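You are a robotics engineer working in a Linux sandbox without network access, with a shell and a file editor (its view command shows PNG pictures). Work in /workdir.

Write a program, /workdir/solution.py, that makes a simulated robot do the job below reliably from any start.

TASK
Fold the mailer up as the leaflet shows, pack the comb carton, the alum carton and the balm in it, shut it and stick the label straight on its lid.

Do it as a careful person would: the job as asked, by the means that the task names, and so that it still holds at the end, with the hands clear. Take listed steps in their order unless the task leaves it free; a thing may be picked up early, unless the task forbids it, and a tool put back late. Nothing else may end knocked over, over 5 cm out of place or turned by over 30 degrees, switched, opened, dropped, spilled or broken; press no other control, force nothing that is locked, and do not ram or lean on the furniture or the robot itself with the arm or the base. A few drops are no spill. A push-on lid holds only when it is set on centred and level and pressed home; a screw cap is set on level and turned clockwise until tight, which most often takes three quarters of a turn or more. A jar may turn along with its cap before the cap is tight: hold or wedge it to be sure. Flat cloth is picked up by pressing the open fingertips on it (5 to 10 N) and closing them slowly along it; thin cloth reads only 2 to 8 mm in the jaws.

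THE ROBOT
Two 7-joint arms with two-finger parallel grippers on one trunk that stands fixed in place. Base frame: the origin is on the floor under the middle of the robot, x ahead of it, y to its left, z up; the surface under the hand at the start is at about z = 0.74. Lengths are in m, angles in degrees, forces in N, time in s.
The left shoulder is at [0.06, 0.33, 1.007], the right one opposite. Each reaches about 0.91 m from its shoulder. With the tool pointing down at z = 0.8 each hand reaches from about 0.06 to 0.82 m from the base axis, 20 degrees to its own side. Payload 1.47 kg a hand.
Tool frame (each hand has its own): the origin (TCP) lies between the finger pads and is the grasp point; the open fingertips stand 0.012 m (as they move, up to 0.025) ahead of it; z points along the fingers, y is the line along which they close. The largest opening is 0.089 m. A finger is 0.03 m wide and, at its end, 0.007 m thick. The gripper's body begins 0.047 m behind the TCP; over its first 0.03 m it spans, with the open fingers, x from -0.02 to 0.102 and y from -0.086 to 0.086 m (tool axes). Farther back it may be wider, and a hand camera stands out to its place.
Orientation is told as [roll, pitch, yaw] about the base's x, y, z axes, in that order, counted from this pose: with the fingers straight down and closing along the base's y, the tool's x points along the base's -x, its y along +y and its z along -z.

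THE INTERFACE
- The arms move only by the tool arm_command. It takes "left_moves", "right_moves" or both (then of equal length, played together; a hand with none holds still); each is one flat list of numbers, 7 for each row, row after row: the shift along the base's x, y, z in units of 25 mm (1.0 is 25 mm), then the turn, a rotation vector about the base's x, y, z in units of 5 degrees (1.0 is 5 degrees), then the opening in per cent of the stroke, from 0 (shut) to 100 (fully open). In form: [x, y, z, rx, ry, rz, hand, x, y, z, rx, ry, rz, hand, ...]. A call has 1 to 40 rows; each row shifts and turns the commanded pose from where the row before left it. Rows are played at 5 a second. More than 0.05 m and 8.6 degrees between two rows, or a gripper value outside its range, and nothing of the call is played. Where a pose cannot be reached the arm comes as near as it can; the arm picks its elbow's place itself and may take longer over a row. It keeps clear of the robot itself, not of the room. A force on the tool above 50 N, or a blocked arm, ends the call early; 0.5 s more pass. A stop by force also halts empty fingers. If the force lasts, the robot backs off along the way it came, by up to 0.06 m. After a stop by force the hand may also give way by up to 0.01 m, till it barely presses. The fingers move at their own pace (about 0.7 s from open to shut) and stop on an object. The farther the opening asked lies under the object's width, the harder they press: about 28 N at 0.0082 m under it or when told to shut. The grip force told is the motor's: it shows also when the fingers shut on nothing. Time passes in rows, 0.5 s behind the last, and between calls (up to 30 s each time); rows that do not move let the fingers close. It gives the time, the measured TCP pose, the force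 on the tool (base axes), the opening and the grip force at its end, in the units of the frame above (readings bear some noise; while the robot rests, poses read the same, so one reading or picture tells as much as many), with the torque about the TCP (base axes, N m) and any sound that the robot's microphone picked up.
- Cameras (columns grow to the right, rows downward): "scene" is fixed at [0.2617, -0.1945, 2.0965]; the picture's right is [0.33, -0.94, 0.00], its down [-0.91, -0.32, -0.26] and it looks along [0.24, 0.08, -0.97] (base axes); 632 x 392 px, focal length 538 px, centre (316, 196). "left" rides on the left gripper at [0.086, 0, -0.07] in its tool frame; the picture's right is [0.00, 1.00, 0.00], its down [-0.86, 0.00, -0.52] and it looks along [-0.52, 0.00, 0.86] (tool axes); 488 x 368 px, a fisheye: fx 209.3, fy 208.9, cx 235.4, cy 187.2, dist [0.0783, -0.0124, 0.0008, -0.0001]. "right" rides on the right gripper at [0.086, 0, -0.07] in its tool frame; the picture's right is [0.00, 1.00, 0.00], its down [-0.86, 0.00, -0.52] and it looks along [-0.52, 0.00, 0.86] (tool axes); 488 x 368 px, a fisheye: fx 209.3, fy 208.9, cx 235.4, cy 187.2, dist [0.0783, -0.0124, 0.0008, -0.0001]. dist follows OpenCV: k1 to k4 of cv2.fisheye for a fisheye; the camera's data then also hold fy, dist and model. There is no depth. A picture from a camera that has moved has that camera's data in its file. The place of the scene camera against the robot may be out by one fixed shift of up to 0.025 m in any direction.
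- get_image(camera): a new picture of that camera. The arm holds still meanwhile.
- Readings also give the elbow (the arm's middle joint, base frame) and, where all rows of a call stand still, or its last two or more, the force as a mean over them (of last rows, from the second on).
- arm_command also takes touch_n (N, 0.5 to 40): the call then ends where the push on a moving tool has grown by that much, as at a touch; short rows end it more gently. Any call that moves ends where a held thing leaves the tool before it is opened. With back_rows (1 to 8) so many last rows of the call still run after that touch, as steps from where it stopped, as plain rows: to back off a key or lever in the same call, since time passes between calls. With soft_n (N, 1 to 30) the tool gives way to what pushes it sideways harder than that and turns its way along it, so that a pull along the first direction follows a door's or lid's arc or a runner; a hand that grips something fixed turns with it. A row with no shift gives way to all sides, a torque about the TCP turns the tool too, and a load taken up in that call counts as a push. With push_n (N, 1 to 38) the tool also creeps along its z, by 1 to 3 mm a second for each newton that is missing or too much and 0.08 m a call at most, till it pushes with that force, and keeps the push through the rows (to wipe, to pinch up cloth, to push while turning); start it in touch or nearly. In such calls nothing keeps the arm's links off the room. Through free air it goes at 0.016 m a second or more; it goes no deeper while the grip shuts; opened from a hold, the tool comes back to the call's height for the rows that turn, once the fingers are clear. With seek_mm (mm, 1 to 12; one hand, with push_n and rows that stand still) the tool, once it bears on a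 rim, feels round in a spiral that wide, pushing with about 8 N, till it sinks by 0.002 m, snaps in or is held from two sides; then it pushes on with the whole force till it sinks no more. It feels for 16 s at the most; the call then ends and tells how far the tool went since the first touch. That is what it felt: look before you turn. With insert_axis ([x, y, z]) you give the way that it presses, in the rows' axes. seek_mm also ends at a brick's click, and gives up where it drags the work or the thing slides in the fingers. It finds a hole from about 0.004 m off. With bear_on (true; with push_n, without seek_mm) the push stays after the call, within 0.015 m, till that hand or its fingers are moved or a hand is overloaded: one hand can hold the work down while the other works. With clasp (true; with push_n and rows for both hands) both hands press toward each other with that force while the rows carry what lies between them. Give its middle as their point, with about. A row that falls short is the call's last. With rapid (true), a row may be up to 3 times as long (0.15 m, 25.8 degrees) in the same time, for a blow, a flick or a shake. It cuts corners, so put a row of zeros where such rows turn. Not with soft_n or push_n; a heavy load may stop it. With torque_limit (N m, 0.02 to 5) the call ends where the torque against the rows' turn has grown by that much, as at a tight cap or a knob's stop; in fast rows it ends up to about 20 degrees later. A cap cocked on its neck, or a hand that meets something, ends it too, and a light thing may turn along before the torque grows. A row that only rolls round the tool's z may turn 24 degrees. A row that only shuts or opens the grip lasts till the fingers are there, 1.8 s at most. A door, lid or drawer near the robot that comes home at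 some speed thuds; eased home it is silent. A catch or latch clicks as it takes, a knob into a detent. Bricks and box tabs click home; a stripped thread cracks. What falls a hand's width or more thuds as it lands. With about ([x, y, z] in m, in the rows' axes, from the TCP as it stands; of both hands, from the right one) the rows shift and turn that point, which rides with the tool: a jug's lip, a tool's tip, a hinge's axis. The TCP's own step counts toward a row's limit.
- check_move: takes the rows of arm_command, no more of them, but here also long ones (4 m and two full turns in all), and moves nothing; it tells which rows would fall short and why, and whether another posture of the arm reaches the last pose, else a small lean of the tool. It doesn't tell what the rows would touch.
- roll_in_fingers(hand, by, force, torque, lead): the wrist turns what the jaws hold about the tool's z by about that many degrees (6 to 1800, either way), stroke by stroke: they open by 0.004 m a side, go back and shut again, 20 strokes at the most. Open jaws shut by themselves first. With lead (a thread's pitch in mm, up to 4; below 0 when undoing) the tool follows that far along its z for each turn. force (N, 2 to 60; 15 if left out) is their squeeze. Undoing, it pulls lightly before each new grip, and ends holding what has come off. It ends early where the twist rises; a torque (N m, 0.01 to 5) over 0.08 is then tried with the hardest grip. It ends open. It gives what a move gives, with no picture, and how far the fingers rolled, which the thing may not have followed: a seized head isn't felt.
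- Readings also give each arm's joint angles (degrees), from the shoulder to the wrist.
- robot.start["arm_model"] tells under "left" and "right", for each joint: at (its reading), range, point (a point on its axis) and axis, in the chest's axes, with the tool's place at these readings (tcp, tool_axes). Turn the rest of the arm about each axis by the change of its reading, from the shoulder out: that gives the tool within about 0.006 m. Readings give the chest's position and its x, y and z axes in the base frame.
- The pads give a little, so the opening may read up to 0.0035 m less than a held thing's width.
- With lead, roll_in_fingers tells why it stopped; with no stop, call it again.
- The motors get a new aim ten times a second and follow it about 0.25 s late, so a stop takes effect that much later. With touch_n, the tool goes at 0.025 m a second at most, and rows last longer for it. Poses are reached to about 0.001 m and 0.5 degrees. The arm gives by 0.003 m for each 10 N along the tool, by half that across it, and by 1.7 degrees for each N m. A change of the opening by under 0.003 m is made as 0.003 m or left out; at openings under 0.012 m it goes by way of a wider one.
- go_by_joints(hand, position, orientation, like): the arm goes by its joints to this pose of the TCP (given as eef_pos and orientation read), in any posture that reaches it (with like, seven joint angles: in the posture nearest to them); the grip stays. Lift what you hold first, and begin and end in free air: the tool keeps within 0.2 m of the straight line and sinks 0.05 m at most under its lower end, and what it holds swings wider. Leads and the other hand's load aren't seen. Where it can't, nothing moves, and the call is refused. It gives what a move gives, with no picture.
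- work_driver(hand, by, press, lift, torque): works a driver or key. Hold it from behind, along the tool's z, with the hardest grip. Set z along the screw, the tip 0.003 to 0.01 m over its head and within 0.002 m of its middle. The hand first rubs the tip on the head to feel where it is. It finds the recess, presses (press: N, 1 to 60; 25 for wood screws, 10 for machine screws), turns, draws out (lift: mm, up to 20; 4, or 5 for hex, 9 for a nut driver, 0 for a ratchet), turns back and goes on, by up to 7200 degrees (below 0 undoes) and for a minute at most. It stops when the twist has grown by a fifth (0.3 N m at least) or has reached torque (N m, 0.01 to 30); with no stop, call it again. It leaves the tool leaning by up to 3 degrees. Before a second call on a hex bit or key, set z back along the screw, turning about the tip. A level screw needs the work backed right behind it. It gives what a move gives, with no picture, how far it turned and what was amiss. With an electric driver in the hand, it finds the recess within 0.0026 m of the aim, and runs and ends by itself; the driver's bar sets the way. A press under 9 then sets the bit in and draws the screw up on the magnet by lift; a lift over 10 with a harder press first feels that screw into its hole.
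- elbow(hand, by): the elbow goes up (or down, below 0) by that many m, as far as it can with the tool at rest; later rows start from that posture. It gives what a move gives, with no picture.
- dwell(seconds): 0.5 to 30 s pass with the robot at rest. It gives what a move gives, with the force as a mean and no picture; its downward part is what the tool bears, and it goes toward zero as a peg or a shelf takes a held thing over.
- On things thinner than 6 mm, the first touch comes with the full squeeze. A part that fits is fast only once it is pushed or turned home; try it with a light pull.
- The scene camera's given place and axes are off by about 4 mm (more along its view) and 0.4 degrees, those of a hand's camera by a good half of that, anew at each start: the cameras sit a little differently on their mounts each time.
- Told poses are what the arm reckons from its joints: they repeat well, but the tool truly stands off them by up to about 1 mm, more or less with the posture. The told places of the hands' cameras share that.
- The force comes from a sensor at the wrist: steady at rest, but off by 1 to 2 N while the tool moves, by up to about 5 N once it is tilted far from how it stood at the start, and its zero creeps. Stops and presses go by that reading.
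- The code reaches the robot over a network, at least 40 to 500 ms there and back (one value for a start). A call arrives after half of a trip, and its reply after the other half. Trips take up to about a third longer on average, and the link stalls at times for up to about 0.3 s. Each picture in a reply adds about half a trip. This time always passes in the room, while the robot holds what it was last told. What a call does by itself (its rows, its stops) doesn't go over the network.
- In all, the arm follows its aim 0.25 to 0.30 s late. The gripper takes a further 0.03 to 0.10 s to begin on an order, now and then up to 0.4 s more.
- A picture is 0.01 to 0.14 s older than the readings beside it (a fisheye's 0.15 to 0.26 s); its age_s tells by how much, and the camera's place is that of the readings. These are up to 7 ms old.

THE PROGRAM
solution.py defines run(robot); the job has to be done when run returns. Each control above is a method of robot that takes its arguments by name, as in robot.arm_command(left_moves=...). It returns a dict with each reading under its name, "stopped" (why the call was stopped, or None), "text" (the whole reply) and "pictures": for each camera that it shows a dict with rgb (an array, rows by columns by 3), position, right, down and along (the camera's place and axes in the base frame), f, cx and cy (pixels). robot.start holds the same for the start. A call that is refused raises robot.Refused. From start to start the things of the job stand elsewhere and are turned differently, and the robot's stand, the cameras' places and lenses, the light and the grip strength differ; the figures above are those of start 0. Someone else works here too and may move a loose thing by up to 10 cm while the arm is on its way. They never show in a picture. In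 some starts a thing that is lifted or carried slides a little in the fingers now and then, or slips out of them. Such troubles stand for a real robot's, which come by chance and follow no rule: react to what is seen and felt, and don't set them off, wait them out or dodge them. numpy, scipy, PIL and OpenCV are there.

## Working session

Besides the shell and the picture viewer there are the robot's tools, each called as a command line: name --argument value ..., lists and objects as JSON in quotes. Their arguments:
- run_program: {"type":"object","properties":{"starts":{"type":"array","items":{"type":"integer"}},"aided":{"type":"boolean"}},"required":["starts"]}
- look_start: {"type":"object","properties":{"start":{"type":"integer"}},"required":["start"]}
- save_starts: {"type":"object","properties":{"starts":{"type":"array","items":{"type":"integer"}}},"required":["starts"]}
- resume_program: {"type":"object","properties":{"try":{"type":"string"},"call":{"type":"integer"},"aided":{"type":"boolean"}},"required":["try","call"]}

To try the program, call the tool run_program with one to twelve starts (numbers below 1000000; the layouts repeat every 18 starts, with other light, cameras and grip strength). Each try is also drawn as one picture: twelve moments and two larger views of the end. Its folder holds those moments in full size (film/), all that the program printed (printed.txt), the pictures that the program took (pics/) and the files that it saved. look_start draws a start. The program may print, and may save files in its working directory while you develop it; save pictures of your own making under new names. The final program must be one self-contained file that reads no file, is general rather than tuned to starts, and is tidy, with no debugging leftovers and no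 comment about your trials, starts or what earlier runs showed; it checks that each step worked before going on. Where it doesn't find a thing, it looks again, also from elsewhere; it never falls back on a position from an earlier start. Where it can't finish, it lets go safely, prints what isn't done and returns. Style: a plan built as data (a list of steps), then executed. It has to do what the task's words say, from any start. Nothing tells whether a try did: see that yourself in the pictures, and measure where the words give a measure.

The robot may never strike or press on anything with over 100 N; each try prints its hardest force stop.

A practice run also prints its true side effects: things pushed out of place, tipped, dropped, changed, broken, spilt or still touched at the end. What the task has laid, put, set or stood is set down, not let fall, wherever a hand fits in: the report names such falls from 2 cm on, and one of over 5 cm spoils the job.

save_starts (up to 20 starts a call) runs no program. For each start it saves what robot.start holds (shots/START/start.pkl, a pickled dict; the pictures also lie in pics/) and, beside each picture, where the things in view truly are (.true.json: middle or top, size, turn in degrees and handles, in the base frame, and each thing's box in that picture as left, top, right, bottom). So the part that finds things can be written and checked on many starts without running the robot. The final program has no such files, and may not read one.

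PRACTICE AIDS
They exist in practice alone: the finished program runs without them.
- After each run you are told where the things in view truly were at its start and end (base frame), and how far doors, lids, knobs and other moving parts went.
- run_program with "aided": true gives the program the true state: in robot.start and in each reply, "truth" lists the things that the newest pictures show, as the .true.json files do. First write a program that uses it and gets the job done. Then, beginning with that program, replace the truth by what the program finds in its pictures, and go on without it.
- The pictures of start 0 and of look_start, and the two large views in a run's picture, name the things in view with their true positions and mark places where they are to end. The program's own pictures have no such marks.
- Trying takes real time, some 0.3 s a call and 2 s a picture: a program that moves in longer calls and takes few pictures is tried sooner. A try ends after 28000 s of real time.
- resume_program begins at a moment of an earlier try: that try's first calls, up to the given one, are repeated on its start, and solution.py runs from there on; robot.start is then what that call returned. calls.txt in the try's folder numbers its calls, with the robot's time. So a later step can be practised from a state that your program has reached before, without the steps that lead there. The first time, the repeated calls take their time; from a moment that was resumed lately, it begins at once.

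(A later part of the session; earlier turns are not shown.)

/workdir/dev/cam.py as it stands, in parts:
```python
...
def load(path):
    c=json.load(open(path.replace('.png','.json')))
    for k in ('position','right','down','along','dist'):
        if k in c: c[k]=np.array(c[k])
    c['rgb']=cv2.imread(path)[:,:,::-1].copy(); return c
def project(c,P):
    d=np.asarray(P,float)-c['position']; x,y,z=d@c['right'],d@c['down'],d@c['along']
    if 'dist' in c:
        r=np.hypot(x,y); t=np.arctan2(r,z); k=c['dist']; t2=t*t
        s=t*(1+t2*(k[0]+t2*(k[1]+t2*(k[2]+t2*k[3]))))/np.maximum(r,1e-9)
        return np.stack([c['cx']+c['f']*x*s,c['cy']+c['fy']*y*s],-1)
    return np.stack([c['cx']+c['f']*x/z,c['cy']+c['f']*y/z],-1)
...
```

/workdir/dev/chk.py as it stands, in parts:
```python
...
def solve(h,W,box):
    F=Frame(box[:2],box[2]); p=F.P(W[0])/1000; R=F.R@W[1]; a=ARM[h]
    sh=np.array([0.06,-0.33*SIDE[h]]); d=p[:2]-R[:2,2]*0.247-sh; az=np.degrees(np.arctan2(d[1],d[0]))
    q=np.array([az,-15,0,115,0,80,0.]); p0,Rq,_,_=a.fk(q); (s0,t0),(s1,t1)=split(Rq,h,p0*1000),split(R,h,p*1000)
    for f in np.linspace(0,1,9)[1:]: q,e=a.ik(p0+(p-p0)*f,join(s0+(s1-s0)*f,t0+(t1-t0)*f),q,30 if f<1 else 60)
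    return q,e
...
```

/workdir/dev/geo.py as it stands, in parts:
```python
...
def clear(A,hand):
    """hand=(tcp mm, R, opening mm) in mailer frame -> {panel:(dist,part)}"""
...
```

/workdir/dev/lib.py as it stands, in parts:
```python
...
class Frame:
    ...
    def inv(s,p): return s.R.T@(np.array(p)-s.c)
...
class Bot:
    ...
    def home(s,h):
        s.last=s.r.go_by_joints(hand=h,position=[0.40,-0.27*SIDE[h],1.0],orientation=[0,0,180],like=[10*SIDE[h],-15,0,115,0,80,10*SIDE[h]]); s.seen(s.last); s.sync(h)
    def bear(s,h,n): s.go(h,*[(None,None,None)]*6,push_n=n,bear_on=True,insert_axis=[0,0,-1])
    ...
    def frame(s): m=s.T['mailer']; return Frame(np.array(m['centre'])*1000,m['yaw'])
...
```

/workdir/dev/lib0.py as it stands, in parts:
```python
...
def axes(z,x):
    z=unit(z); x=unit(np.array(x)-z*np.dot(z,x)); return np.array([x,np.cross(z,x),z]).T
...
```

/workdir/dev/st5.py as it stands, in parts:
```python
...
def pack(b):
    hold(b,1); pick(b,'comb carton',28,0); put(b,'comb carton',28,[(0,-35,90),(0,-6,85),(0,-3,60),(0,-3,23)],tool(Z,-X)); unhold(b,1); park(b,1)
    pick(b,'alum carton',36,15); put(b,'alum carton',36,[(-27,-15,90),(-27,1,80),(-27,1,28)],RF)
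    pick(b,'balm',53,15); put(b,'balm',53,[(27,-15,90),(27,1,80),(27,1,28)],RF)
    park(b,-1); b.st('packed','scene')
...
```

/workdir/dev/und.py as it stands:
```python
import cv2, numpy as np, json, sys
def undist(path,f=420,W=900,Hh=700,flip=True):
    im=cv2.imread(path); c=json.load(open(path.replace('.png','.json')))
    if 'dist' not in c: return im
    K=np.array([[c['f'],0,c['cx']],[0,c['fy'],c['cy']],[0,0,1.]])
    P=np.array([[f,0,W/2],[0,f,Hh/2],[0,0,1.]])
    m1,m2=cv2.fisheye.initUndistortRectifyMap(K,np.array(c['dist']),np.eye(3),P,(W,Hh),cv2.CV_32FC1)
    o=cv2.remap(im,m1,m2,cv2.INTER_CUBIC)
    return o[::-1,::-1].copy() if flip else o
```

```bash
mkdir -p /workdir/dev/src /workdir/dev/old; cd /workdir/dev; mv e?.py f1.py lib0.py und.py old/; cat > src/p0_geometry.py <<'EOF'
"""Fold a flat mailer into a box, pack three goods in it, shut it and label it.

Lengths are in mm and angles in degrees. The mailer's own frame has its origin on
the table under the middle of its floor: u runs to the right along the walls, v
toward the lid and z up. A side is -1 (left) or +1 (right), for hands and panels.
"""
from typing import Callable, NamedTuple

import cv2
import numpy as np
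from scipy.spatial.transform import Rotation

LEFT, RIGHT = SIDES = (-1, 1)
X, Y, Z = np.eye(3)
TABLE = 740.0                        # height of the table in the base frame
CARD = 3.0                           # thickness of the mailer's board
FLOOR_V = 43.5                       # half depth of its floor
DOWN = np.diag([-1.0, 1.0, -1.0])    # tool axes at orientation [0, 0, 0]


class Trouble(Exception):
    """Something did not go as planned; the step may be tried again."""


def need(condition, complaint):
    if not condition:
        raise Trouble(complaint)


# ---------------------------------------------------------------- geometry

def sin(angle):
    return np.sin(np.radians(angle))


def cos(angle):
    return np.cos(np.radians(angle))


def wrap(angle):
    return (angle + 180) % 360 - 180


def bearing(vector):
    return np.degrees(np.arctan2(vector[1], vector[0]))


def heading(angle):
    return np.array([cos(angle), sin(angle), 0.0])


def unit(vector):
    vector = np.asarray(vector, float)
    return vector / np.maximum(np.linalg.norm(vector, axis=-1, keepdims=True), 1e-12)


def rot(axis, angle):
    x, y, z = unit(axis)
    k = np.array([[0, -z, y], [z, 0, -x], [-y, x, 0]])
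    return np.eye(3) + sin(angle) * k + (1 - cos(angle)) * k @ k


def span(first, last, step=5):
    return np.linspace(first, last, int(abs(last - first) / step) + 2)


def ramp(x, *knots):
    """Piecewise linear function through the (x, y) knots."""
    return np.interp(x, *zip(*knots))


class Pose(NamedTuple):
    """A hand's tool centre point, its axes (as columns) and its opening."""
    p: np.ndarray
    R: np.ndarray
    w: float

    def plus(self, shift):
        return self._replace(p=self.p + shift)

    def opened(self, w):
        return self._replace(w=w)


class Frame:
    """A frame that lies on the table."""

    def __init__(self, x, y, yaw):
        self.origin, self.yaw, self.R = np.array([x, y, TABLE]), yaw, rot(Z, yaw)

    def point(self, local):
        return self.origin + np.asarray(local, float) @ self.R.T

    def local(self, point):
        return (point - self.origin) @ self.R

    def __call__(self, pose):
        return Pose(self.point(pose.p), self.R @ pose.R, pose.w)


class Crease:
    """A fold line through `origin`; its panel runs `out` at angle 0 and folds toward `up`."""

    def __init__(self, origin, out, up=Z):
        self.origin, self.out, self.up = np.array(origin, float), unit(out), unit(up)
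        self.axis = np.cross(self.out, self.up)

    def along(self, angle):
        return cos(angle) * self.out + sin(angle) * self.up

    def inward(self, angle):
        return cos(angle) * self.up - sin(angle) * self.out

    def at(self, angle, radius, outside=CARD / 2):
        """A point beside the panel, on its outer face unless told otherwise."""
        return self.origin + radius * self.along(angle) - outside * self.inward(angle)

    def swing(self, angle, point):
        return self.origin + rot(self.axis, angle) @ (point - self.origin)


def tool(back, camera):
    """Tool axes from the direction fingertips-to-wrist and the side that the camera is on."""
    z = -unit(back)
    x = unit(camera - z * (z @ camera))
    return np.array([x, np.cross(z, x), z]).T


def leaning(angle, toward, camera):
    return tool(cos(angle) * Z + sin(angle) * toward, camera)


def fingers_ahead(w):
    """How far the fingertips stand ahead of the tool centre point at this opening."""
    return np.sqrt(55 ** 2 - (w / 2 - 9) ** 2) - 29.9


def tips_at(point, R, w=0.0, spot=(0, 0, 0)):
    """The pose that puts a spot of the fingertips (tool axes, from their middle) at a point."""
    return Pose(np.asarray(point, float) - R @ (np.asarray(spot) + fingers_ahead(w) * Z), R, w)


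def leading_corner(R, w, direction):
    """The spot of the fingertips that comes first when they move in this direction."""
    return np.clip(30 * (direction @ R), -1, 1) * [15, w / 2 + 7, 0]


def blade(R, point, normal):
    """The pose in which the shut fingers just touch a plane from behind."""
    corners = np.array([[x, y, z] for x in (-15, 15)
                        for y, z in ((-7, 0), (7, 0), (-13, -11), (13, -11))])
    return tips_at(point - normal * (corners @ R.T @ normal).max(), R)


EOF
cat > src/p1_shapes.py <<'EOF'
# ---------------------------------------------------------------- shapes

class Panel(NamedTuple):
    """A convex flat piece; it hinges on its parent `crease` mm from the origin along `out`."""
    outline: list
    parent: object = None
    out: np.ndarray = X
    crease: float = 0.0


def mailer_panels():
    def across(half):
        return half + [(-u, v) for u, v in half[::-1]]

    def strip(u0, v0, u1, v1):
        return [(u0, -v0), (u1, -v1), (u1, v1), (u0, v0)]

    ear = [(80, 47), (116, 47), (118.5, 50), (118.5, 92), (95, 107), (80, 107)]
    wing = [(72.2, 112), (90, 115), (103, 122), (116, 133), (128, 148), (128, 167), (72.2, 187)]
    panels = {
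        "floor": Panel(across([(83.2, -FLOOR_V), (83.2, FLOOR_V)])),
        "front": Panel(across([(80, -FLOOR_V), (80, -110)]), "floor", -Y, FLOOR_V),
        "back": Panel(across([(80, FLOOR_V), (80, 108.6)]), "floor", Y, FLOOR_V),
        "lid": Panel(across([(73, 108.6), (73, 193)]), "back", Y, 108.6),
        "flap": Panel(across([(68, 192.1), (68, 236), (62, 248), (50, 253)]), "lid", Y, 192.1),
    }
    for s in SIDES:
        for name, outline, parent, crease in (
                ("front ear", [(u, -v) for u, v in ear], "front", 80),
                ("back ear", ear, "back", 80),
                ("wing", wing, "lid", 72.2),
                ("outer", strip(83.2, 45, 148.2, 45), "floor", 83.2),
                ("top", strip(148.2, 41.5, 155.2, 41.5), ("outer", s), 148.2),
                ("inner", strip(155.2, 41.5, 218.5, 38.3), ("top", s), 155.2)):
            panels[name, s] = Panel([(s * u, v) for u, v in outline], parent, s * X, crease)
    return panels


class Shape:
    """Hinged panels. A state is a dict of "x", "y", "yaw", "z" and each panel's fold."""

    def __init__(self, panels, thickness, spacing):
        self.panels, self.thickness = panels, thickness
        self.faces, self.middles, rims = [], [], []
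        for index, panel in enumerate(panels.values()):
            corners = np.array([(u, v, 0) for u, v in panel.outline], float)
            middle = corners.mean(0) + thickness / 2 * Z
            faces = [(*Z, thickness), (*-Z, 0)]
            for a, b in zip(corners, np.roll(corners, 1, 0)):
                tangent = unit(b - a)
                normal = np.cross(tangent, Z)
                normal *= np.sign(normal @ (a - middle))
                faces.append((*normal, normal @ a))
                count = max(1, round(np.linalg.norm(b - a) / spacing))
                rims += [(index, *(a + (b - a) * (k + 0.5) / count + z * Z), *tangent)
                         for k in range(count) for z in (0, thickness)]
            self.faces.append(np.array(faces))
            self.middles.append(middle)
        rims = np.array(rims)
        self.owner, self.rim, self.tangent = rims[:, 0].astype(int), rims[:, 1:4], rims[:, 4:]

    def placed(self, state):
        """Each panel's rotation and shift in the base frame."""
        frames = {None: (rot(Z, state["yaw"]),
                         np.array([state["x"], state["y"], TABLE + state.get("z", 0)]))}
        for name, panel in self.panels.items():
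            R, t = frames[panel.parent]
            if state.get(name):
                fold = rot((panel.out[1], -panel.out[0], 0), state[name])
                hinge = panel.out * panel.crease + self.thickness / 2 * Z
                R, t = R @ fold, t + R @ (hinge - fold @ hinge)
            frames[name] = R, t
        return [np.array([frames[name][k] for name in self.panels]) for k in (0, 1)]

    def points(self, state, which=slice(None)):
        R, t = self.placed(state)
        owner = self.owner[which]
        return np.einsum("nij,nj->ni", R[owner], self.rim[which]) + t[owner]

    def hit(self, placed, eye, rays):
        """Which of the rays from the eye meet a panel."""
        met = np.zeros(len(rays), bool)
        for R, t, faces in zip(*placed, self.faces):
            normals = faces[:, :3] @ R.T
            rate = rays @ normals.T + 1e-12
            reach = (faces[:, 3] - normals @ (eye - t)) / rate
            enter = np.where(rate < 0, reach, 0).max(1)
            met |= enter < np.where(rate > 0, reach, np.inf).min(1)
        return met

    def contour(self, state, view):
        """The rim points on the silhouette: their indices, places, tangents and outward normals."""
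        R, t = placed = self.placed(state)
        points = self.points(state)
        tangents = np.einsum("nij,nj->ni", R[self.owner], self.tangent)
        middles = (np.einsum("nij,nj->ni", R, self.middles) + t)[self.owner]
        rays = unit(points - view.eye)
        outward = unit(np.cross(tangents, rays))
        outward *= np.sign((outward * (points - middles)).sum(1))[:, None]
        keep = np.flatnonzero(view.shows(view.project(points)))
        for pixels in (0.01, 1.5, 3):
            beside = rays[keep] + outward[keep] * pixels / view.f[0]
            keep = keep[~self.hit(placed, view.eye, beside)]
        return keep, points[keep], tangents[keep], outward[keep]


MAILER = Shape(mailer_panels(), CARD, 6)
LABEL = Shape({"label": Panel([(-38, -22), (38, -22), (38, 22), (-38, 22)])}, 0.1, 3)


EOF
cat > s/t.py <<'EOF'
import cv2,numpy as np,glob,json,pickle
from cam import *
for s in range(0,18):
    o=''
    T={}
    for c in ('scene','left','right'):
        for t in json.load(open(f'/workdir/shots/{s}/pics/000_{c}.true.json'))['things']: T[t['name']]=t
    for c in ('left','right'):
        C=load(f'/workdir/shots/{s}/pics/000_{c}.png'); f=cv2.blur(C['rgb'].astype(np.float32),(3,3)); q=(f[...,0]-f[...,2])/(f.sum(2)+15); g=(f[...,1]-f[...,2])/(f.sum(2)+15)
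        tb=q<-0.08; cd=(q>.1)
        m=T['mailer']; a=np.radians(m['yaw']); P=np.array(m['centre'])+np.array([[u*np.cos(a)-v*np.sin(a),u*np.sin(a)+v*np.cos(a),0] for u in np.linspace(-.06,.06,9) for v in np.linspace(-.09,.2,15)])
        px=project(C,P).round().astype(int); k=(px[:,0]>0)&(px[:,0]<487)&(px[:,1]>0)&(px[:,1]<367); v=q[px[k,1],px[k,0]]; v=v[v>.08]
        o+=f' | tab {np.median(f[tb],0).round()} q{np.median(q[tb]):.2f} card {np.median(v) if len(v) else 0:.2f} body {np.median(f[340:360,200:280].reshape(-1,3),0).round()} f{C["f"]}'
    print(s,o)
EOF
./py s/t.py | sed 's/\. / /g;s/\.\]/]/g'
```

```text
0  | tab [118 148 178] q-0.13 card 0.11 body [183 185 187] f209.3 | tab [128 160 193] q-0.13 card 0.10 body [200 199 203] f209.3
1  | tab [113 136 149] q-0.08 card 0.17 body [172 161 148] f209.3 | tab [111 131 150] q-0.10 card 0.16 body [179 166 158] f209.3
2  | tab [124 151 167] q-0.09 card 0.16 body [199 191 174] f209.3 | tab [127 150 166] q-0.08 card 0.16 body [205 192 175] f209.3
3  | tab [117 136 151] q-0.08 card 0.19 body [203 180 166] f209.3 | tab [117 138 157] q-0.09 card 0.16 body [198 184 176] f209.3
4  | tab [104 124 150] q-0.11 card 0.15 body [177 170 171] f209.3 | tab [ 90 106 126] q-0.10 card 0.15 body [154 144 143] f209.3
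5  | tab [102 121 140] q-0.10 card 0.16 body [183 172 163] f209.3 | tab [105 126 145] q-0.10 card 0.15 body [179 173 166] f209.3
6  | tab [137 170 202] q-0.12 card 0.13 body [237 240 240] f209.3 | tab [ 98 121 144] q-0.12 card 0.13 body [166 164 163] f209.3
7  | tab [106 136 162] q-0.13 card 0.12 body [175 174 169] f209.3 | tab [131 160 190] q-0.12 card 0.13 body [219 213 212] f209.3
8  | tab [101 125 142] q-0.10 card 0.15 body [170 164 154] f209.3 | tab [ 90 115 135] q-0.12 card 0.13 body [156 158 154] f209.3
9  | tab [ 88 106 124] q-0.10 card 0.16 body [160 151 145] f209.3 | tab [ 87 106 122] q-0.10 card 0.16 body [148 142 135] f209.3
10  | tab [104 131 160] q-0.13 card 0.12 body [159 158 161] f209.3 | tab [105 123 141] q-0.09 card 0.16 body [173 158 153] f209.3
11  | tab [108 140 172] q-0.15 card 0.10 body [176 183 190] f209.3 | tab [102 130 158] q-0.14 card 0.10 body [162 165 172] f209.3
12  | tab [117 146 169] q-0.11 card 0.14 body [192 188 183] f209.3 | tab [111 131 150] q-0.09 card 0.17 body [191 176 167] f209.3
13  | tab [122 144 165] q-0.09 card 0.15 body [207 192 184] f209.3 | tab [134 162 184] q-0.10 card 0.14 body [219 209 196] f209.3
14  | tab [137 162 191] q-0.11 card 0.13 body [205 196 196] f209.3 | tab [109 126 146] q-0.09 card 0.15 body [175 159 153] f209.3
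15  | tab [120 148 174] q-0.12 card 0.13 body [205 201 199] f209.3 | tab [141 169 195] q-0.10 card 0.13 body [211 202 196] f209.3
16  | tab [111 138 171] q-0.13 card 0.12 body [201 195 201] f209.3 | tab [100 129 160] q-0.15 card 0.09 body [174 180 190] f209.3
17  | tab [120 145 162] q-0.09 card 0.16 body [225 218 204] f209.3 | tab [139 164 183] q-0.09 card 0.16 body [228 217 203] f209.3
```

```bash
cd /workdir/dev; cat > src/p2_vision.py <<'EOF'
# ---------------------------------------------------------------- vision

TABLE_COLOUR = np.array([113.0, 140.0, 167.0])


class Camera:
    """What is learned about a camera: its colour gains and how it sits on its mount."""

    def __init__(self, rgb):
        pixels = cv2.blur(rgb, (5, 5))[::3, ::3].reshape(-1, 3).astype(float)
        pixels = pixels[pixels.sum(1) > 200]
        warmth = (pixels[:, 0] - pixels[:, 2]) / pixels.sum(1)
        table = np.median(pixels[warmth < np.percentile(warmth, 5) + 0.04], axis=0)
        self.gains = (TABLE_COLOUR / table).astype(np.float32)
        self.mount = np.zeros(6)    # shift and turn, in the camera's own axes


class View:
    """One picture and the geometry of the camera that took it."""

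    def __init__(self, picture, camera):
        self.camera = camera
        self.rgb = cv2.GaussianBlur(picture["rgb"] * camera.gains, (0, 0), 0.6)
        self.told_eye = 1000 * np.array(picture["position"])
        self.axes = np.array([picture[name] for name in ("right", "down", "along")])
        self.f = np.array([picture["f"], picture.get("fy", picture["f"])])
        self.centre = np.array([picture["cx"], picture["cy"]])
        self.fisheye = picture.get("dist")
        total = self.rgb.sum(2) + 15
        self.chroma = self.rgb / total[..., None]
        self.card = (self.rgb[..., 0] - self.rgb[..., 2]) / total / 0.12    # card +1, table -1

    @property
    def eye(self):
        return self.told_eye + self.camera.mount[:3] @ self.axes

    def project(self, points):
        ray = (points - self.eye) @ self.axes.T
        ray = ray + np.cross(np.radians(self.camera.mount[3:]), ray)
        off_axis = np.maximum(np.hypot(ray[..., 0], ray[..., 1]), 1e-9)
        angle = np.minimum(np.arctan2(off_axis, ray[..., 2]), 1.5)
        if self.fisheye is None:
            radius = np.tan(angle)
        else:
            radius = angle * np.polyval([*self.fisheye[::-1], 1], angle ** 2)
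        return self.centre + self.f * ray[..., :2] * (radius / off_axis)[..., None]

    def shows(self, pixels):
        inside = ((pixels > 4) & (pixels < np.array(self.card.shape[::-1]) - 5)).all(-1)
        return inside & (np.linalg.norm(pixels - self.centre, axis=-1) < 1.12 * self.f[0])

    def sample(self, image, pixels):
        """The image's values at a 2-D array of pixels; zero where the picture shows nothing."""
        values = cv2.remap(image, pixels.astype(np.float32), None, cv2.INTER_LINEAR)
        values[~self.shows(pixels)] = 0
        return values


class Edges(NamedTuple):
    """Rim points of a shape, with the pixels at which a view shows them and the normals there."""
    view: View
    rim: np.ndarray
    pixels: np.ndarray
    normals: np.ndarray

    def errors(self, shape, state):
        return ((self.view.project(shape.points(state, self.rim)) - self.pixels)
                * self.normals).sum(1)


def find_edges(shape, state, view, reach, image="card"):
    """Seek, up to `reach` pixels across the silhouette, where the image falls from +1 to -1."""
    rim, points, tangents, outward = shape.contour(state, view)
    pixels = view.project(points)
    if not len(rim):
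        return Edges(view, rim, pixels, pixels)
    normals = unit(view.project(points + tangents) - pixels)[:, ::-1] * [1, -1]
    normals *= np.sign(((view.project(points + outward) - pixels) * normals).sum(1))[:, None]
    steps = np.arange(-reach - 3, reach + 4)
    q = view.sample(getattr(view, image), pixels[:, None] + steps[:, None] * normals[:, None])
    inner, outer = (q[:, :-5] + q[:, 1:-4]) / 2, (q[:, 4:-1] + q[:, 5:]) / 2
    before, after, level = q[:, 2:-3], q[:, 3:-2], (inner + outer) / 2
    falls = (inner > 0.4) & (outer < -0.45) & (before >= level) & (after < level)
    offsets = np.where(falls, steps[2:-3] + (before - level) / np.abs(before - after + 1e-6), 999)
    offset = offsets[np.arange(len(rim)), np.abs(offsets).argmin(1)]
    found = np.abs(offset) <= reach
    return Edges(view, rim[found], (pixels + offset[:, None] * normals)[found], normals[found])


def fit(shape, state, views, slack, cameras=(), image="card", reaches=(10, 6, 4, 3, 2)):
    """Fit the state's entries named in `slack` (how far each may be off) to the views.

    The mounts of the given cameras are fitted too. Returns the state and, for each
    of these entries, how uncertain it remains.
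    """
    state, names = dict(state), list(slack)

    def put(values):
        state.update(zip(names, values))
        for camera, mount in zip(cameras, values[len(names):].reshape(-1, 6)):
            camera.mount = mount

    def errors(values):
        put(values)
        return np.concatenate([e.errors(shape, state) for e in edges])

    prior = np.concatenate([[state.get(name, 0.0) for name in names], np.zeros(6 * len(cameras))])
    spread = np.array([*slack.values(), *[3, 3, 3, 0.3, 0.3, 0.3] * len(cameras)])
    values = prior
    for reach in reaches:
        edges = [find_edges(shape, state, view, reach, image) for view in views]
        error = errors(values)
        slopes = np.array([(errors(values + 0.01 * step) - error) / 0.01
                           for step in np.diag(spread)]).T
        change = np.zeros(len(values))
        for _ in range(4):
            weights = 1 / (1 + ((error + slopes @ change) / (0.2 * reach)) ** 2)
            stiffness = slopes.T @ (slopes * weights[:, None]) + np.eye(len(values))
            change = -np.linalg.solve(stiffness,
                                      slopes.T @ (weights * error) + (values - prior) / spread)
        values = values + change * spread
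        put(values)
    return state, dict(zip(names, spread * np.sqrt(np.diag(np.linalg.inv(stiffness)))))


def agreement(shape, state, views, image="card"):
    """How many rim points the views confirm, and at how many they show bare table instead."""
    confirmed = denied = 0
    for view in views:
        confirmed += len(find_edges(shape, state, view, 2, image).rim)
        _, points, _, outward = shape.contour(state, view)
        if len(points):
            depth = np.linalg.norm(points - view.eye, axis=1, keepdims=True) / view.f[0]
            within = view.project(points - outward * depth * np.array([1, 3])[:, None, None])
            denied += (view.sample(getattr(view, image), within).max(0) < -0.6).sum()
    return confirmed, denied


def search(shape, state, views, radius, turn, step):
    """The best place on the table for the shape, on a grid around the state."""
    shifts = np.arange(-radius, radius + 1, step)
    shifts = np.array([(x, y, 0) for x in shifts for y in shifts])
    origin = np.array([state["x"], state["y"], TABLE])
    probes = []
    for view in views:
        _, points, _, outward = shape.contour(state, view)
        some = slice(None, None, len(points) // 70 + 1)
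        if len(points):
            probes.append((view, points[some] - origin, step * outward[some]))
    best = (-np.inf, state)
    for angle in np.arange(-turn, turn + 1, step / 2):
        R, score = rot(Z, angle).T, np.zeros(len(shifts))
        for view, points, outward in probes:
            for sign in (1, -1):
                pixels = view.project(origin + shifts[:, None] + (points - sign * outward) @ R)
                score += sign * view.sample(view.card, pixels).clip(-1, 1).sum(1)
        x, y, _ = origin + shifts[score.argmax()]
        if score.max() > best[0]:
            best = (score.max(), {**state, "x": x, "y": y, "yaw": wrap(state["yaw"] + angle)})
    return best[1]


EOF
cat > dv.py <<'EOF'
"""offline: load the program's parts"""
import glob,json,pickle,time,sys
for _f in sorted(glob.glob('/workdir/dev/src/p*.py')): exec(compile(open(_f).read(),_f,'exec'))
def loadpic(path):
    c=json.load(open(path.replace('.png','.json'))); c['rgb']=cv2.imread(path)[:,:,::-1].copy(); return c
def truths(s):
    T={}
    for c in ('scene','left','right'):
        for t in json.load(open(f'/workdir/shots/{s}/pics/000_{c}.true.json'))['things']: T[t['name']]=t
    return T
def draw(view,state,shape=None,sc=2,image='card',reach=3):
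    shape=shape or MAILER; im=cv2.resize(view.rgb.clip(0,255).astype(np.uint8),None,fx=sc,fy=sc,interpolation=cv2.INTER_CUBIC)
    rim,P,_,_=shape.contour(state,view); e=find_edges(shape,state,view,reach,image); ok=set(e.rim)
    for i,p in zip(rim,view.project(P)): cv2.circle(im,tuple(((p+.5)*sc-.5).round().astype(int).tolist()),1,(0,255,0) if i in ok else (255,0,0),-1)
    return im
def save(rgb,p='/tmp/a.png'): cv2.imwrite(p,np.ascontiguousarray(rgb[:,:,::-1]))
def tile(I,cols):
    I=list(I); I+=[I[0]*0]*(-len(I)%cols); return np.vstack([np.hstack(I[i:i+cols]) for i in range(0,len(I),cols)])
EOF
cat > s/t.py <<'EOF'
from dv import *
I=[]
for s in range(18):
    P=[loadpic(f'/workdir/shots/{s}/pics/000_{c}.png') for c in('left','right')]; V=[View(p,Camera(p['rgb'])) for p in P]; m=truths(s)['mailer']
    t=time.time(); st=search(MAILER,dict(x=430,y=30,yaw=-90),V,250,180,14); t1=time.time()
    st,sd=fit(MAILER,st,V,dict(x=20,y=20,yaw=10)); t2=time.time()
    print(s,np.round([st['x']-m['centre'][0]*1000,st['y']-m['centre'][1]*1000,wrap(st['yaw']-m['yaw'])],1),np.round(list(sd.values()),2),agreement(MAILER,st,V),round(t1-t,1),round(t2-t1,2))
    if s in(0,4): I+=[draw(v,st,sc=1) for v in V]
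save(tile(I,2))
EOF
./py s/t.py
```

```text
0 [-3.  -0.9 -0.4] [0.16 0.26 0.06] (376, np.int64(0)) 6.5 0.19
1 [-3.9 -0.7  0. ] [0.27 0.33 0.11] (216, np.int64(0)) 5.9 0.11
2 [ 0.5 -2.1  0.1] [0.2  0.3  0.07] (409, np.int64(2)) 5.5 0.14
3 [-0.4 -1.6 -0.1] [0.25 0.35 0.09] (315, np.int64(3)) 7.3 0.15
4 [-0.8 -2.   0.3] [0.28 0.19 0.08] (348, np.int64(3)) 5.4 0.17
5 [-1.5 -1.9  0.2] [0.2  0.27 0.08] (398, np.int64(1)) 6.8 0.24
6 [ 1.8 -1.1  0.1] [0.21 0.29 0.08] (276, np.int64(0)) 8.1 0.2
7 [-2.5  1.7 -0.5] [0.24 0.3  0.07] (446, np.int64(0)) 6.9 0.23
8 [-0.2 -2.6  0.6] [0.21 0.31 0.1 ] (291, np.int64(0)) 5.7 0.14
9 [-2.8 -0.8  0.3] [0.25 0.41 0.12] (236, np.int64(0)) 5.2 0.1
10 [-0.6 -5.  -0.2] [0.21 0.23 0.07] (369, np.int64(3)) 5.8 0.13
11 [-3.2  2.6  0.1] [0.2  0.22 0.06] (459, np.int64(4)) 5.2 0.14
12 [ 0.2 -5.2 -0. ] [0.24 0.28 0.08] (297, np.int64(0)) 4.9 0.11
13 [-1.9  1.7 -0.5] [0.2  0.27 0.07] (373, np.int64(0)) 4.3 0.12
14 [-0.9 -3.6 -0.3] [0.21 0.28 0.07] (411, np.int64(4)) 4.6 0.13
15 [-0.6  1.  -0.4] [0.23 0.24 0.07] (366, np.int64(3)) 4.3 0.12
16 [-1.5 -0.7 -0.1] [0.23 0.36 0.09] (313, np.int64(0)) 4.2 0.11
17 [0.4 0.7 0.1] [0.26 0.44 0.1 ] (342, np.int64(4)) 4.3 0.13
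```

View /tmp/a.png

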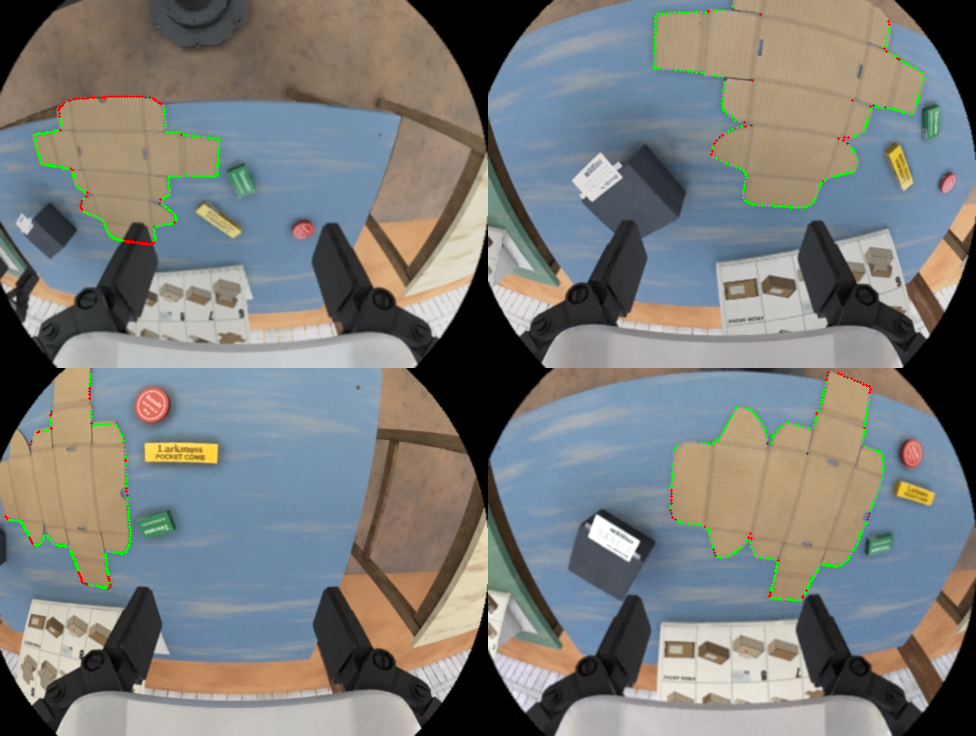

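```bash
cd /workdir/dev; cat > s/t.py <<'EOF'
from dv import *
I=[];o=[]
for f in sorted(glob.glob('/workdir/runs/041*/pics/*t.png'))+sorted(glob.glob('/workdir/runs/035*/pics/*t.png')):
    p=loadpic(f); r=p['rgb'].reshape(-1,3).astype(float); q=(r[:,0]-r[:,2])/(r.sum(1)+15); o.append((f[-13:-4],np.median(r[(q<-.07)&(r.sum(1)>150)],0).astype(int).tolist(),np.median(p['rgb'][345:360,200:280].reshape(-1,3),0).astype(int).tolist()))
    if '041' in f and len(I)<3: I.append(p['rgb'])
print(o)
for s,c in((1,'right'),(9,'right'),(11,'right')): I.append(loadpic(f'/workdir/shots/{s}/pics/000_{c}.png')['rgb'])
save(tile(I,3))
EOF
./py s/t.py | sed 's/, /,/g'
```

```text
[('436_right',[70,83,94],[121,116,109]),('438_right',[77,91,102],[135,131,123]),('440_right',[69,82,92],[121,117,110]),('442_right',[70,83,94],[122,117,109]),('444_right',[75,89,101],[123,116,108]),('446_right',[73,87,98],[117,109,101]),('455_right',[75,87,97],[131,125,115]),('/456_left',[92,111,126],[175,171,161]),('/272_left',[119,143,161],[207,211,213]),('/282_left',[121,145,159],[204,197,189]),('/287_left',[127,151,167],[212,205,197]),('/300_left',[126,151,169],[197,204,209]),('/310_left',[122,146,160],[188,185,177]),('/315_left',[117,140,154],[181,178,170]),('/323_left',[126,152,169],[177,172,165]),('/334_left',[130,154,169],[196,193,184]),('/339_left',[129,153,168],[195,192,184])]
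```

View /tmp/a.png

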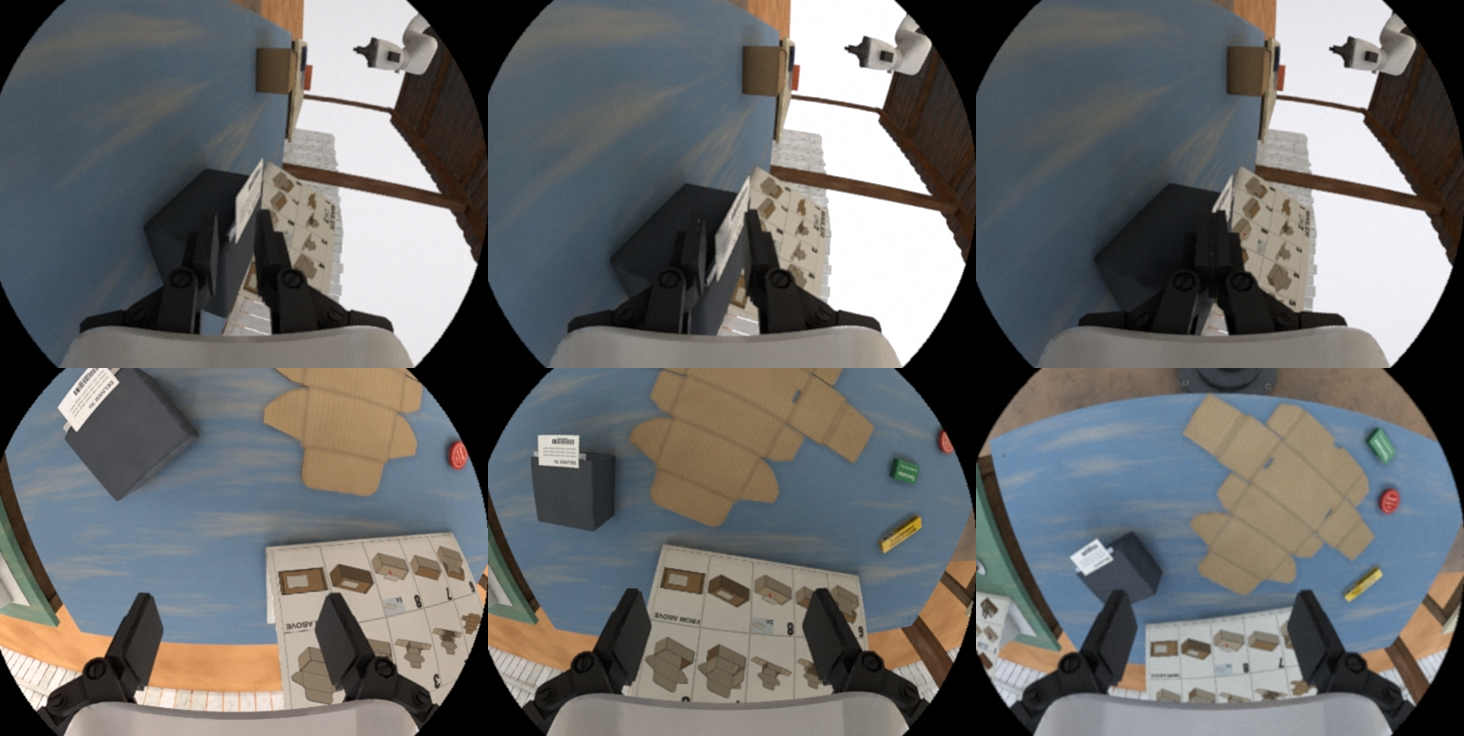

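```bash
cd /workdir/dev; python - <<'EOF'
s=open('src/p2_vision.py').read()
s=s.replace('''        self.rgb = cv2.GaussianBlur(picture["rgb"] * camera.gains, (0, 0), 0.6)
''','')
s=s.replace('''        total = self.rgb.sum(2) + 15
        self.chroma = self.rgb / total[..., None]
        self.card = (self.rgb[..., 0] - self.rgb[..., 2]) / total / 0.12    # card +1, table -1
''','''        rgb = cv2.GaussianBlur(picture["rgb"] * camera.gains, (0, 0), 0.6)
        r, g, b = (rgb / (rgb.sum(2, keepdims=True) + 15)).transpose(2, 0, 1)
        table = (b - r > 0.08) & (g - r > 0.04)
        self.rgb = rgb * (TABLE_COLOUR[1] / np.median(rgb[table, 1]) if table.any() else 1)
        self.images = {name: image.astype(np.float32) for name, image in {
            "card": (r - b) / 0.12,                     # +1 on card, -1 on the table
            "white": (self.rgb.min(2) - 165) / 40,      # +1 on the label, -1 on all else
            "table": table,
            "yellow": (b < 0.19) & (g > 0.33) & (r > 0.4),
            "green": (g > 0.39) & (g - r > 0.09),
            "red": (r > 0.46) & (g < 0.29),
        }.items()}
''')
s=s.replace('np.array(self.card.shape[::-1])','np.array(self.rgb.shape[1::-1])')
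s=s.replace('cv2.remap(image, pixels','cv2.remap(self.images[image], pixels')
s=s.replace('getattr(view, image)','image')
s=s[:s.index('def search(')]+'''def search(shape, state, views, radius, turn, step, image="card"):
    """The best place for the shape on a level grid around the state."""
    shifts = np.arange(-radius, radius + 1, step)
    shifts = np.array([(x, y, 0) for x in shifts for y in shifts])
    origin = np.array([state["x"], state["y"], TABLE])
    extent = np.linalg.norm((shape.points(state) - origin)[:, :2], axis=1).max()
    probes = []
    for view in views:
        _, points, _, outward = shape.contour(state, view, everywhere=True)
        some = slice(None, None, len(points) // 50 + 1)
        probes.append((view, points[some] - origin, step * outward[some]))
    best = (-np.inf, state)
    for angle in span(-turn, turn, np.degrees(2 * step / extent)):
        R, score = rot(Z, angle).T, np.zeros(len(shifts))
        for view, points, outward in probes:
            for sign in (1, -1):
                pixels = view.project(origin + shifts[:, None] + (points - sign * outward) @ R)
                score += sign * view.sample(image, pixels).clip(-1, 1).sum(1)
        x, y, _ = origin + shifts[score.argmax()]
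        if score.max() > best[0]:
            best = (score.max(), {**state, "x": x, "y": y, "yaw": wrap(state["yaw"] + angle)})
    return best[1]


'''
open('src/p2_vision.py','w').write(s)
s=open('src/p1_shapes.py').read()
s=s.replace('def contour(self, state, view):','def contour(self, state, view, everywhere=False):').replace('np.flatnonzero(view.shows(view.project(points)))','np.flatnonzero(view.shows(view.project(points)) | everywhere)')
open('src/p1_shapes.py','w').write(s)
EOF
cat > src/p3_room.py <<'EOF'
# ---------------------------------------------------------------- things on the table

class Good(NamedTuple):
    name: str
    colour: str
    length: float
    width: float
    place: tuple    # where its middle is let go in the box (u, v, z)


GOOD_HEIGHT = 16.0
COMB = Good("comb carton", "yellow", 110, 28, (0, -6, 23))
ALUM = Good("alum carton", "green", 60, 36, (-27, 1, 28))
BALM = Good("balm", "red", 53, 53, (27, 1, 28))
GOODS = (COMB, ALUM, BALM)
FEEDER_TOP = 75.0


class Grid:
    """Level cells around a point, for looking at the table from straight above."""

    def __init__(self, x, y, half_x, half_y, cell):
        self.corner, self.cell = np.array([x - half_x, y - half_y]), cell
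        self.xy = self.corner + cell * np.indices(
            (int(2 * half_x / cell), int(2 * half_y / cell))).transpose(1, 2, 0)

    def seen(self, views, image, z):
        """Each view's image at the cells, were they at this height above the table."""
        points = np.dstack([self.xy, np.full(self.xy.shape[:2], TABLE + z)])
        return np.array([view.sample(image, view.project(points)) for view in views])

    def index(self, points):
        index = np.rint((points[..., :2] - self.corner) / self.cell).astype(int)
        return np.clip(index, 0, np.array(self.xy.shape[:2]) - 1)

    def at(self, values, points):
        index = self.index(points)
        return values[index[..., 0], index[..., 1]]

    def hull(self, points):
        """Which cells lie within the convex hull of the points."""
        corners = cv2.convexHull(self.index(points)[:, ::-1].astype(np.int32))
        return cv2.fillConvexPoly(np.zeros(self.xy.shape[:2], np.uint8), corners, 1) > 0

    def depth(self, mask):
        """How far each cell lies inside the mask."""
        return self.cell * cv2.distanceTransform(np.uint8(mask), cv2.DIST_L2, 5)

    def closed(self, mask, radius):
        return self.depth(self.depth(~mask) <= radius) > radius

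    @staticmethod
    def blobs(mask):
        count, labels = cv2.connectedComponents(np.uint8(mask))
        return sorted((labels == k for k in range(1, count)), key=np.sum, reverse=True)


class Room:
    """Where the table is, and how far each spot is from the tall things that stand on it."""

    def __init__(self, views, blank):
        grid = self.grid = Grid(550, 0, 450, 750, 4)
        bare = grid.seen(views, "table", 0).max(0) > 0.5
        points = MAILER.points(blank)
        card = np.any([grid.hull(points[MAILER.owner == k]) for k in range(len(MAILER.panels))], 0)
        free = grid.closed(bare | card, 12)
        self.inside = grid.depth(grid.hull(grid.xy[grid.blobs(free)[0] & bare]))
        blocked = (self.inside > 12) & ~free
        tall = [blob for blob in grid.blobs(blocked) if grid.depth(blob).max() > 42]
        self.clear = grid.depth(~np.any(tall + [np.zeros_like(free)], 0))


def find_good(good, views, room, z=GOOD_HEIGHT / 2):
    """The frame of a good, its x along its length, from the view that shows most of it."""
    grid, found = Grid(550, 100, 400, 600, 2), []
    on_table = room.grid.at(room.inside, grid.xy) > 0
    for view, image in zip(views, grid.seen(views, good.colour, z)):
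        for blob in grid.blobs(grid.closed((image > 0.5) & on_table, 6))[:3]:
            (x, y), (a, b), angle = cv2.minAreaRect(grid.xy[blob].astype(np.float32))
            misfit = abs(max(a, b) - good.length) + abs(min(a, b) - good.width)
            if min(a, b) > good.width - 8 and max(a, b) > good.length - 10 and misfit < 45:
                far = np.linalg.norm(view.eye - (x, y, TABLE))
                found.append((misfit + far / 30, Frame(x, y, angle + 90 * (b > a))))
    return min(found, key=lambda entry: entry[0])[1] if found else None


def find_label(views, x, y, radius):
    """The frame of the label on its feeder: x along its length, y toward the feeder."""
    label = search(LABEL, dict(x=x, y=y, yaw=0, z=FEEDER_TOP), views, radius, 90, 6, "white")
    label, _ = fit(LABEL, label, views, dict(x=8, y=8, yaw=15), image="white")
    if agreement(LABEL, label, views, "white")[0] < 40:
        return None

    def shade(frame):
        spots = frame.point([[(u, v, FEEDER_TOP) for u in (-40, 0, 40) for v in (40, 70, 100)]])
        return sum(view.sample("white", view.project(spots)).sum() for view in views)

    return min((Frame(label["x"], label["y"], wrap(label["yaw"] + turn)) for turn in (0, 180)),
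               key=shade)


EOF
cat > s/t.py <<'EOF'
from dv import *
I=[];S={}
for s in range(18):
    P=[loadpic(f'/workdir/shots/{s}/pics/000_{c}.png') for c in('left','right')]; V=[View(p,Camera(p['rgb'])) for p in P]; T=truths(s); m=T['mailer']
    st=dict(x=m['centre'][0]*1000,y=m['centre'][1]*1000,yaw=m['yaw']); R=Room(V,st); o=[]
    err=lambda f,n,k:None if f is None else np.round([*(f.origin[:2]-np.array(T[n]['centre'][:2])*1000),(f.yaw-T[n]['yaw']+k/2)%k-k/2]).astype(int).tolist()
    t=time.time()
    for g in GOODS: o.append(err(find_good(g,V,R),g.name,180 if g!=BALM else 1))
    t1=time.time();o.append(err(find_label(V[1:],470,-330,240),'label',360))
    print(s,o,round(t1-t,1),round(time.time()-t1,1))
    im=np.dstack([(R.clear==0)*255,R.inside.clip(0,60)*2,R.clear.clip(0,255)]).astype(np.uint8)[::-1,::-1]; I.append(cv2.resize(im,None,fx=.6,fy=.6))
save(tile(I,6))
EOF
./py s/t.py | sed 's/, /,/g'
```

```text
0 [[-9,-3,1],[-3,-2,3],None,[-3,-2,0]] 0.5 2.3
1 [[-2,-2,0],[-4,-2,1],[-2,-2,0],[-4,-4,0]] 0.4 1.7
2 [None,[0,-2,1],[0,-1,0],[1,3,0]] 0.4 1.9
3 [None,None,None,[4,2,0]] 0.4 1.9
4 [[-4,0,1],[-3,0,0],[-6,0,0],[2,-1,1]] 0.4 1.9
5 [[-1,0,0],[-1,0,1],[-2,-2,0],[-2,-4,0]] 0.4 1.8
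6 [[2,2,1],None,None,[416,268,-98]] 0.4 1.8
7 [[0,2,0],[-1,4,-1],[-1,3,0],[-4,1,0]] 0.5 1.7
8 [None,[-2,-4,0],[-2,-2,0],None] 0.4 2.4
9 [None,[2,-5,3],[0,-3,0],[-2,-2,1]] 0.4 2.1
10 [[-2,-2,-1],[-2,-4,1],[1,0,0],[1,-3,0]] 0.4 1.8
11 [[-2,1,21],[-3,2,0],[-4,2,0],[-2,0,1]] 0.4 1.9
12 [[-2,-6,0],[-1,-6,0],[-1,-4,0],None] 0.4 2.2
13 [None,[-1,-2,-1],[0,-3,0],[-2,-3,1]] 0.3 1.7
14 [None,[-2,-4,0],[-3,-5,0],[3,-4,-1]] 0.4 1.9
15 [None,[2,-1,-1],[1,-1,0],[-2,1,0]] 0.5 2.0
16 [None,[-1,-1,0],[-1,0,0],[384,109,175]] 0.4 2.2
17 [None,None,[-1,2,0],[0,-4,-2]] 0.4 1.7/workdir/dev/src/p3_room.py:47: RuntimeWarning: overflow encountered in multiply
  return self.cell * cv2.distanceTransform(np.uint8(mask), cv2.DIST_L2, 5)
```

View /tmp/a.png

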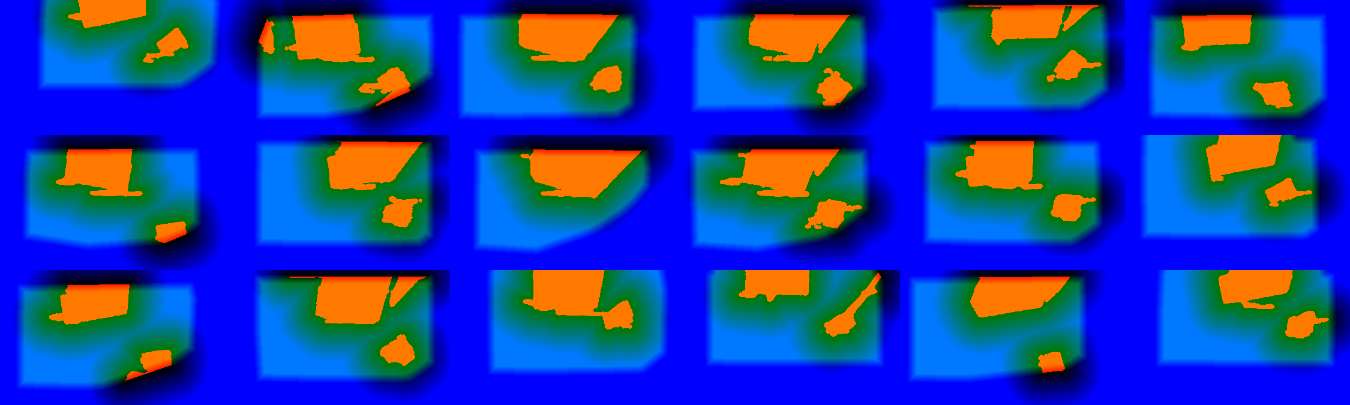

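```bash
cd /workdir/dev; cat > s/t.py <<'EOF'
from dv import *
D={}
for s in range(18):
    T=truths(s)
    for c in('left','right'):
        p=loadpic(f'/workdir/shots/{s}/pics/000_{c}.png'); v=View(p,Camera(p['rgb'])); v.images['rgb']=v.rgb.astype(np.float32)
        def add(n,t,pts):
            F=Frame(t['centre'][0]*1000,t['centre'][1]*1000,t['yaw']); px=v.project(F.point([pts])); q=v.sample('rgb',px)[0]; q=q[q.sum(1)>100]
            if len(q)>len(pts)*.9: D.setdefault(n,[]).append(np.median(q,0))
        for g in GOODS: add(g.name,T[g.name],[(u*g.length,w*g.width,16) for u in np.linspace(-.33,.33,9) for w in np.linspace(-.33,.33,5)])
        add('feeder',T['label'],[(u,w,75) for u in range(-40,41,10) for w in range(40,100,10)])
        add('label',T['label'],[(u,w,75) for u in range(-33,34,6) for w in (-18,18)])
        if 'mailer leaflet' in T: add('leaf',T['mailer leaflet'],[(u,-96+z*.58,z) for u in range(-180,181,20) for z in (5,10,20)])
        add('card',T['mailer'],[(u,w,3) for u in range(-40,41,10) for w in range(-40,100,10)])
        g=Grid(500,0,60,400,4); q=v.sample('rgb',v.project(np.dstack([g.xy,np.full(g.xy.shape[:2],740)]))).reshape(-1,3); q=q[(q[:,1]>120)&(q[:,1]<190)&(q[:,1]>q[:,0]-3)&(q[:,1]<q[:,0]+12)&(q[:,2]>q[:,0]-12)]
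        if len(q)>20: D.setdefault('streak',[]).append(np.median(q,0))
for n,a in D.items():
    a=np.array(a); ch=a/(a.sum(1,keepdims=True)+15); print(n,len(a),np.percentile(a[:,1],[10,50,90]).round(),np.percentile(ch,[10,50,90],axis=0).T.round(3).tolist())
EOF
./py s/t.py | sed 's/, /,/g'
```

```text
comb carton 35 [161. 173. 182.] [[0.374,0.408,0.463],[0.349,0.357,0.387],[0.114,0.205,0.243]]
alum carton 30 [141. 159. 181.] [[0.237,0.256,0.278],[0.372,0.398,0.416],[0.301,0.308,0.326]]
balm 28 [ 83.  94. 126.] [[0.457,0.5,0.524],[0.228,0.238,0.265],[0.209,0.224,0.249]]
feeder 19 [80. 83. 88.] [[0.285,0.289,0.296],[0.309,0.312,0.313],[0.338,0.344,0.348]]
label 16 [155. 209. 238.] [[0.303,0.315,0.326],[0.321,0.325,0.327],[0.326,0.334,0.346]]
card 30 [150. 153. 157.] [[0.375,0.381,0.388],[0.327,0.329,0.33],[0.249,0.257,0.262]]
streak 36 [127. 134. 141.] [[0.299,0.306,0.312],[0.319,0.322,0.324],[0.33,0.336,0.344]]
leaf 10 [173. 180. 202.] [[0.33,0.335,0.338],[0.325,0.326,0.328],[0.307,0.313,0.318]]
```

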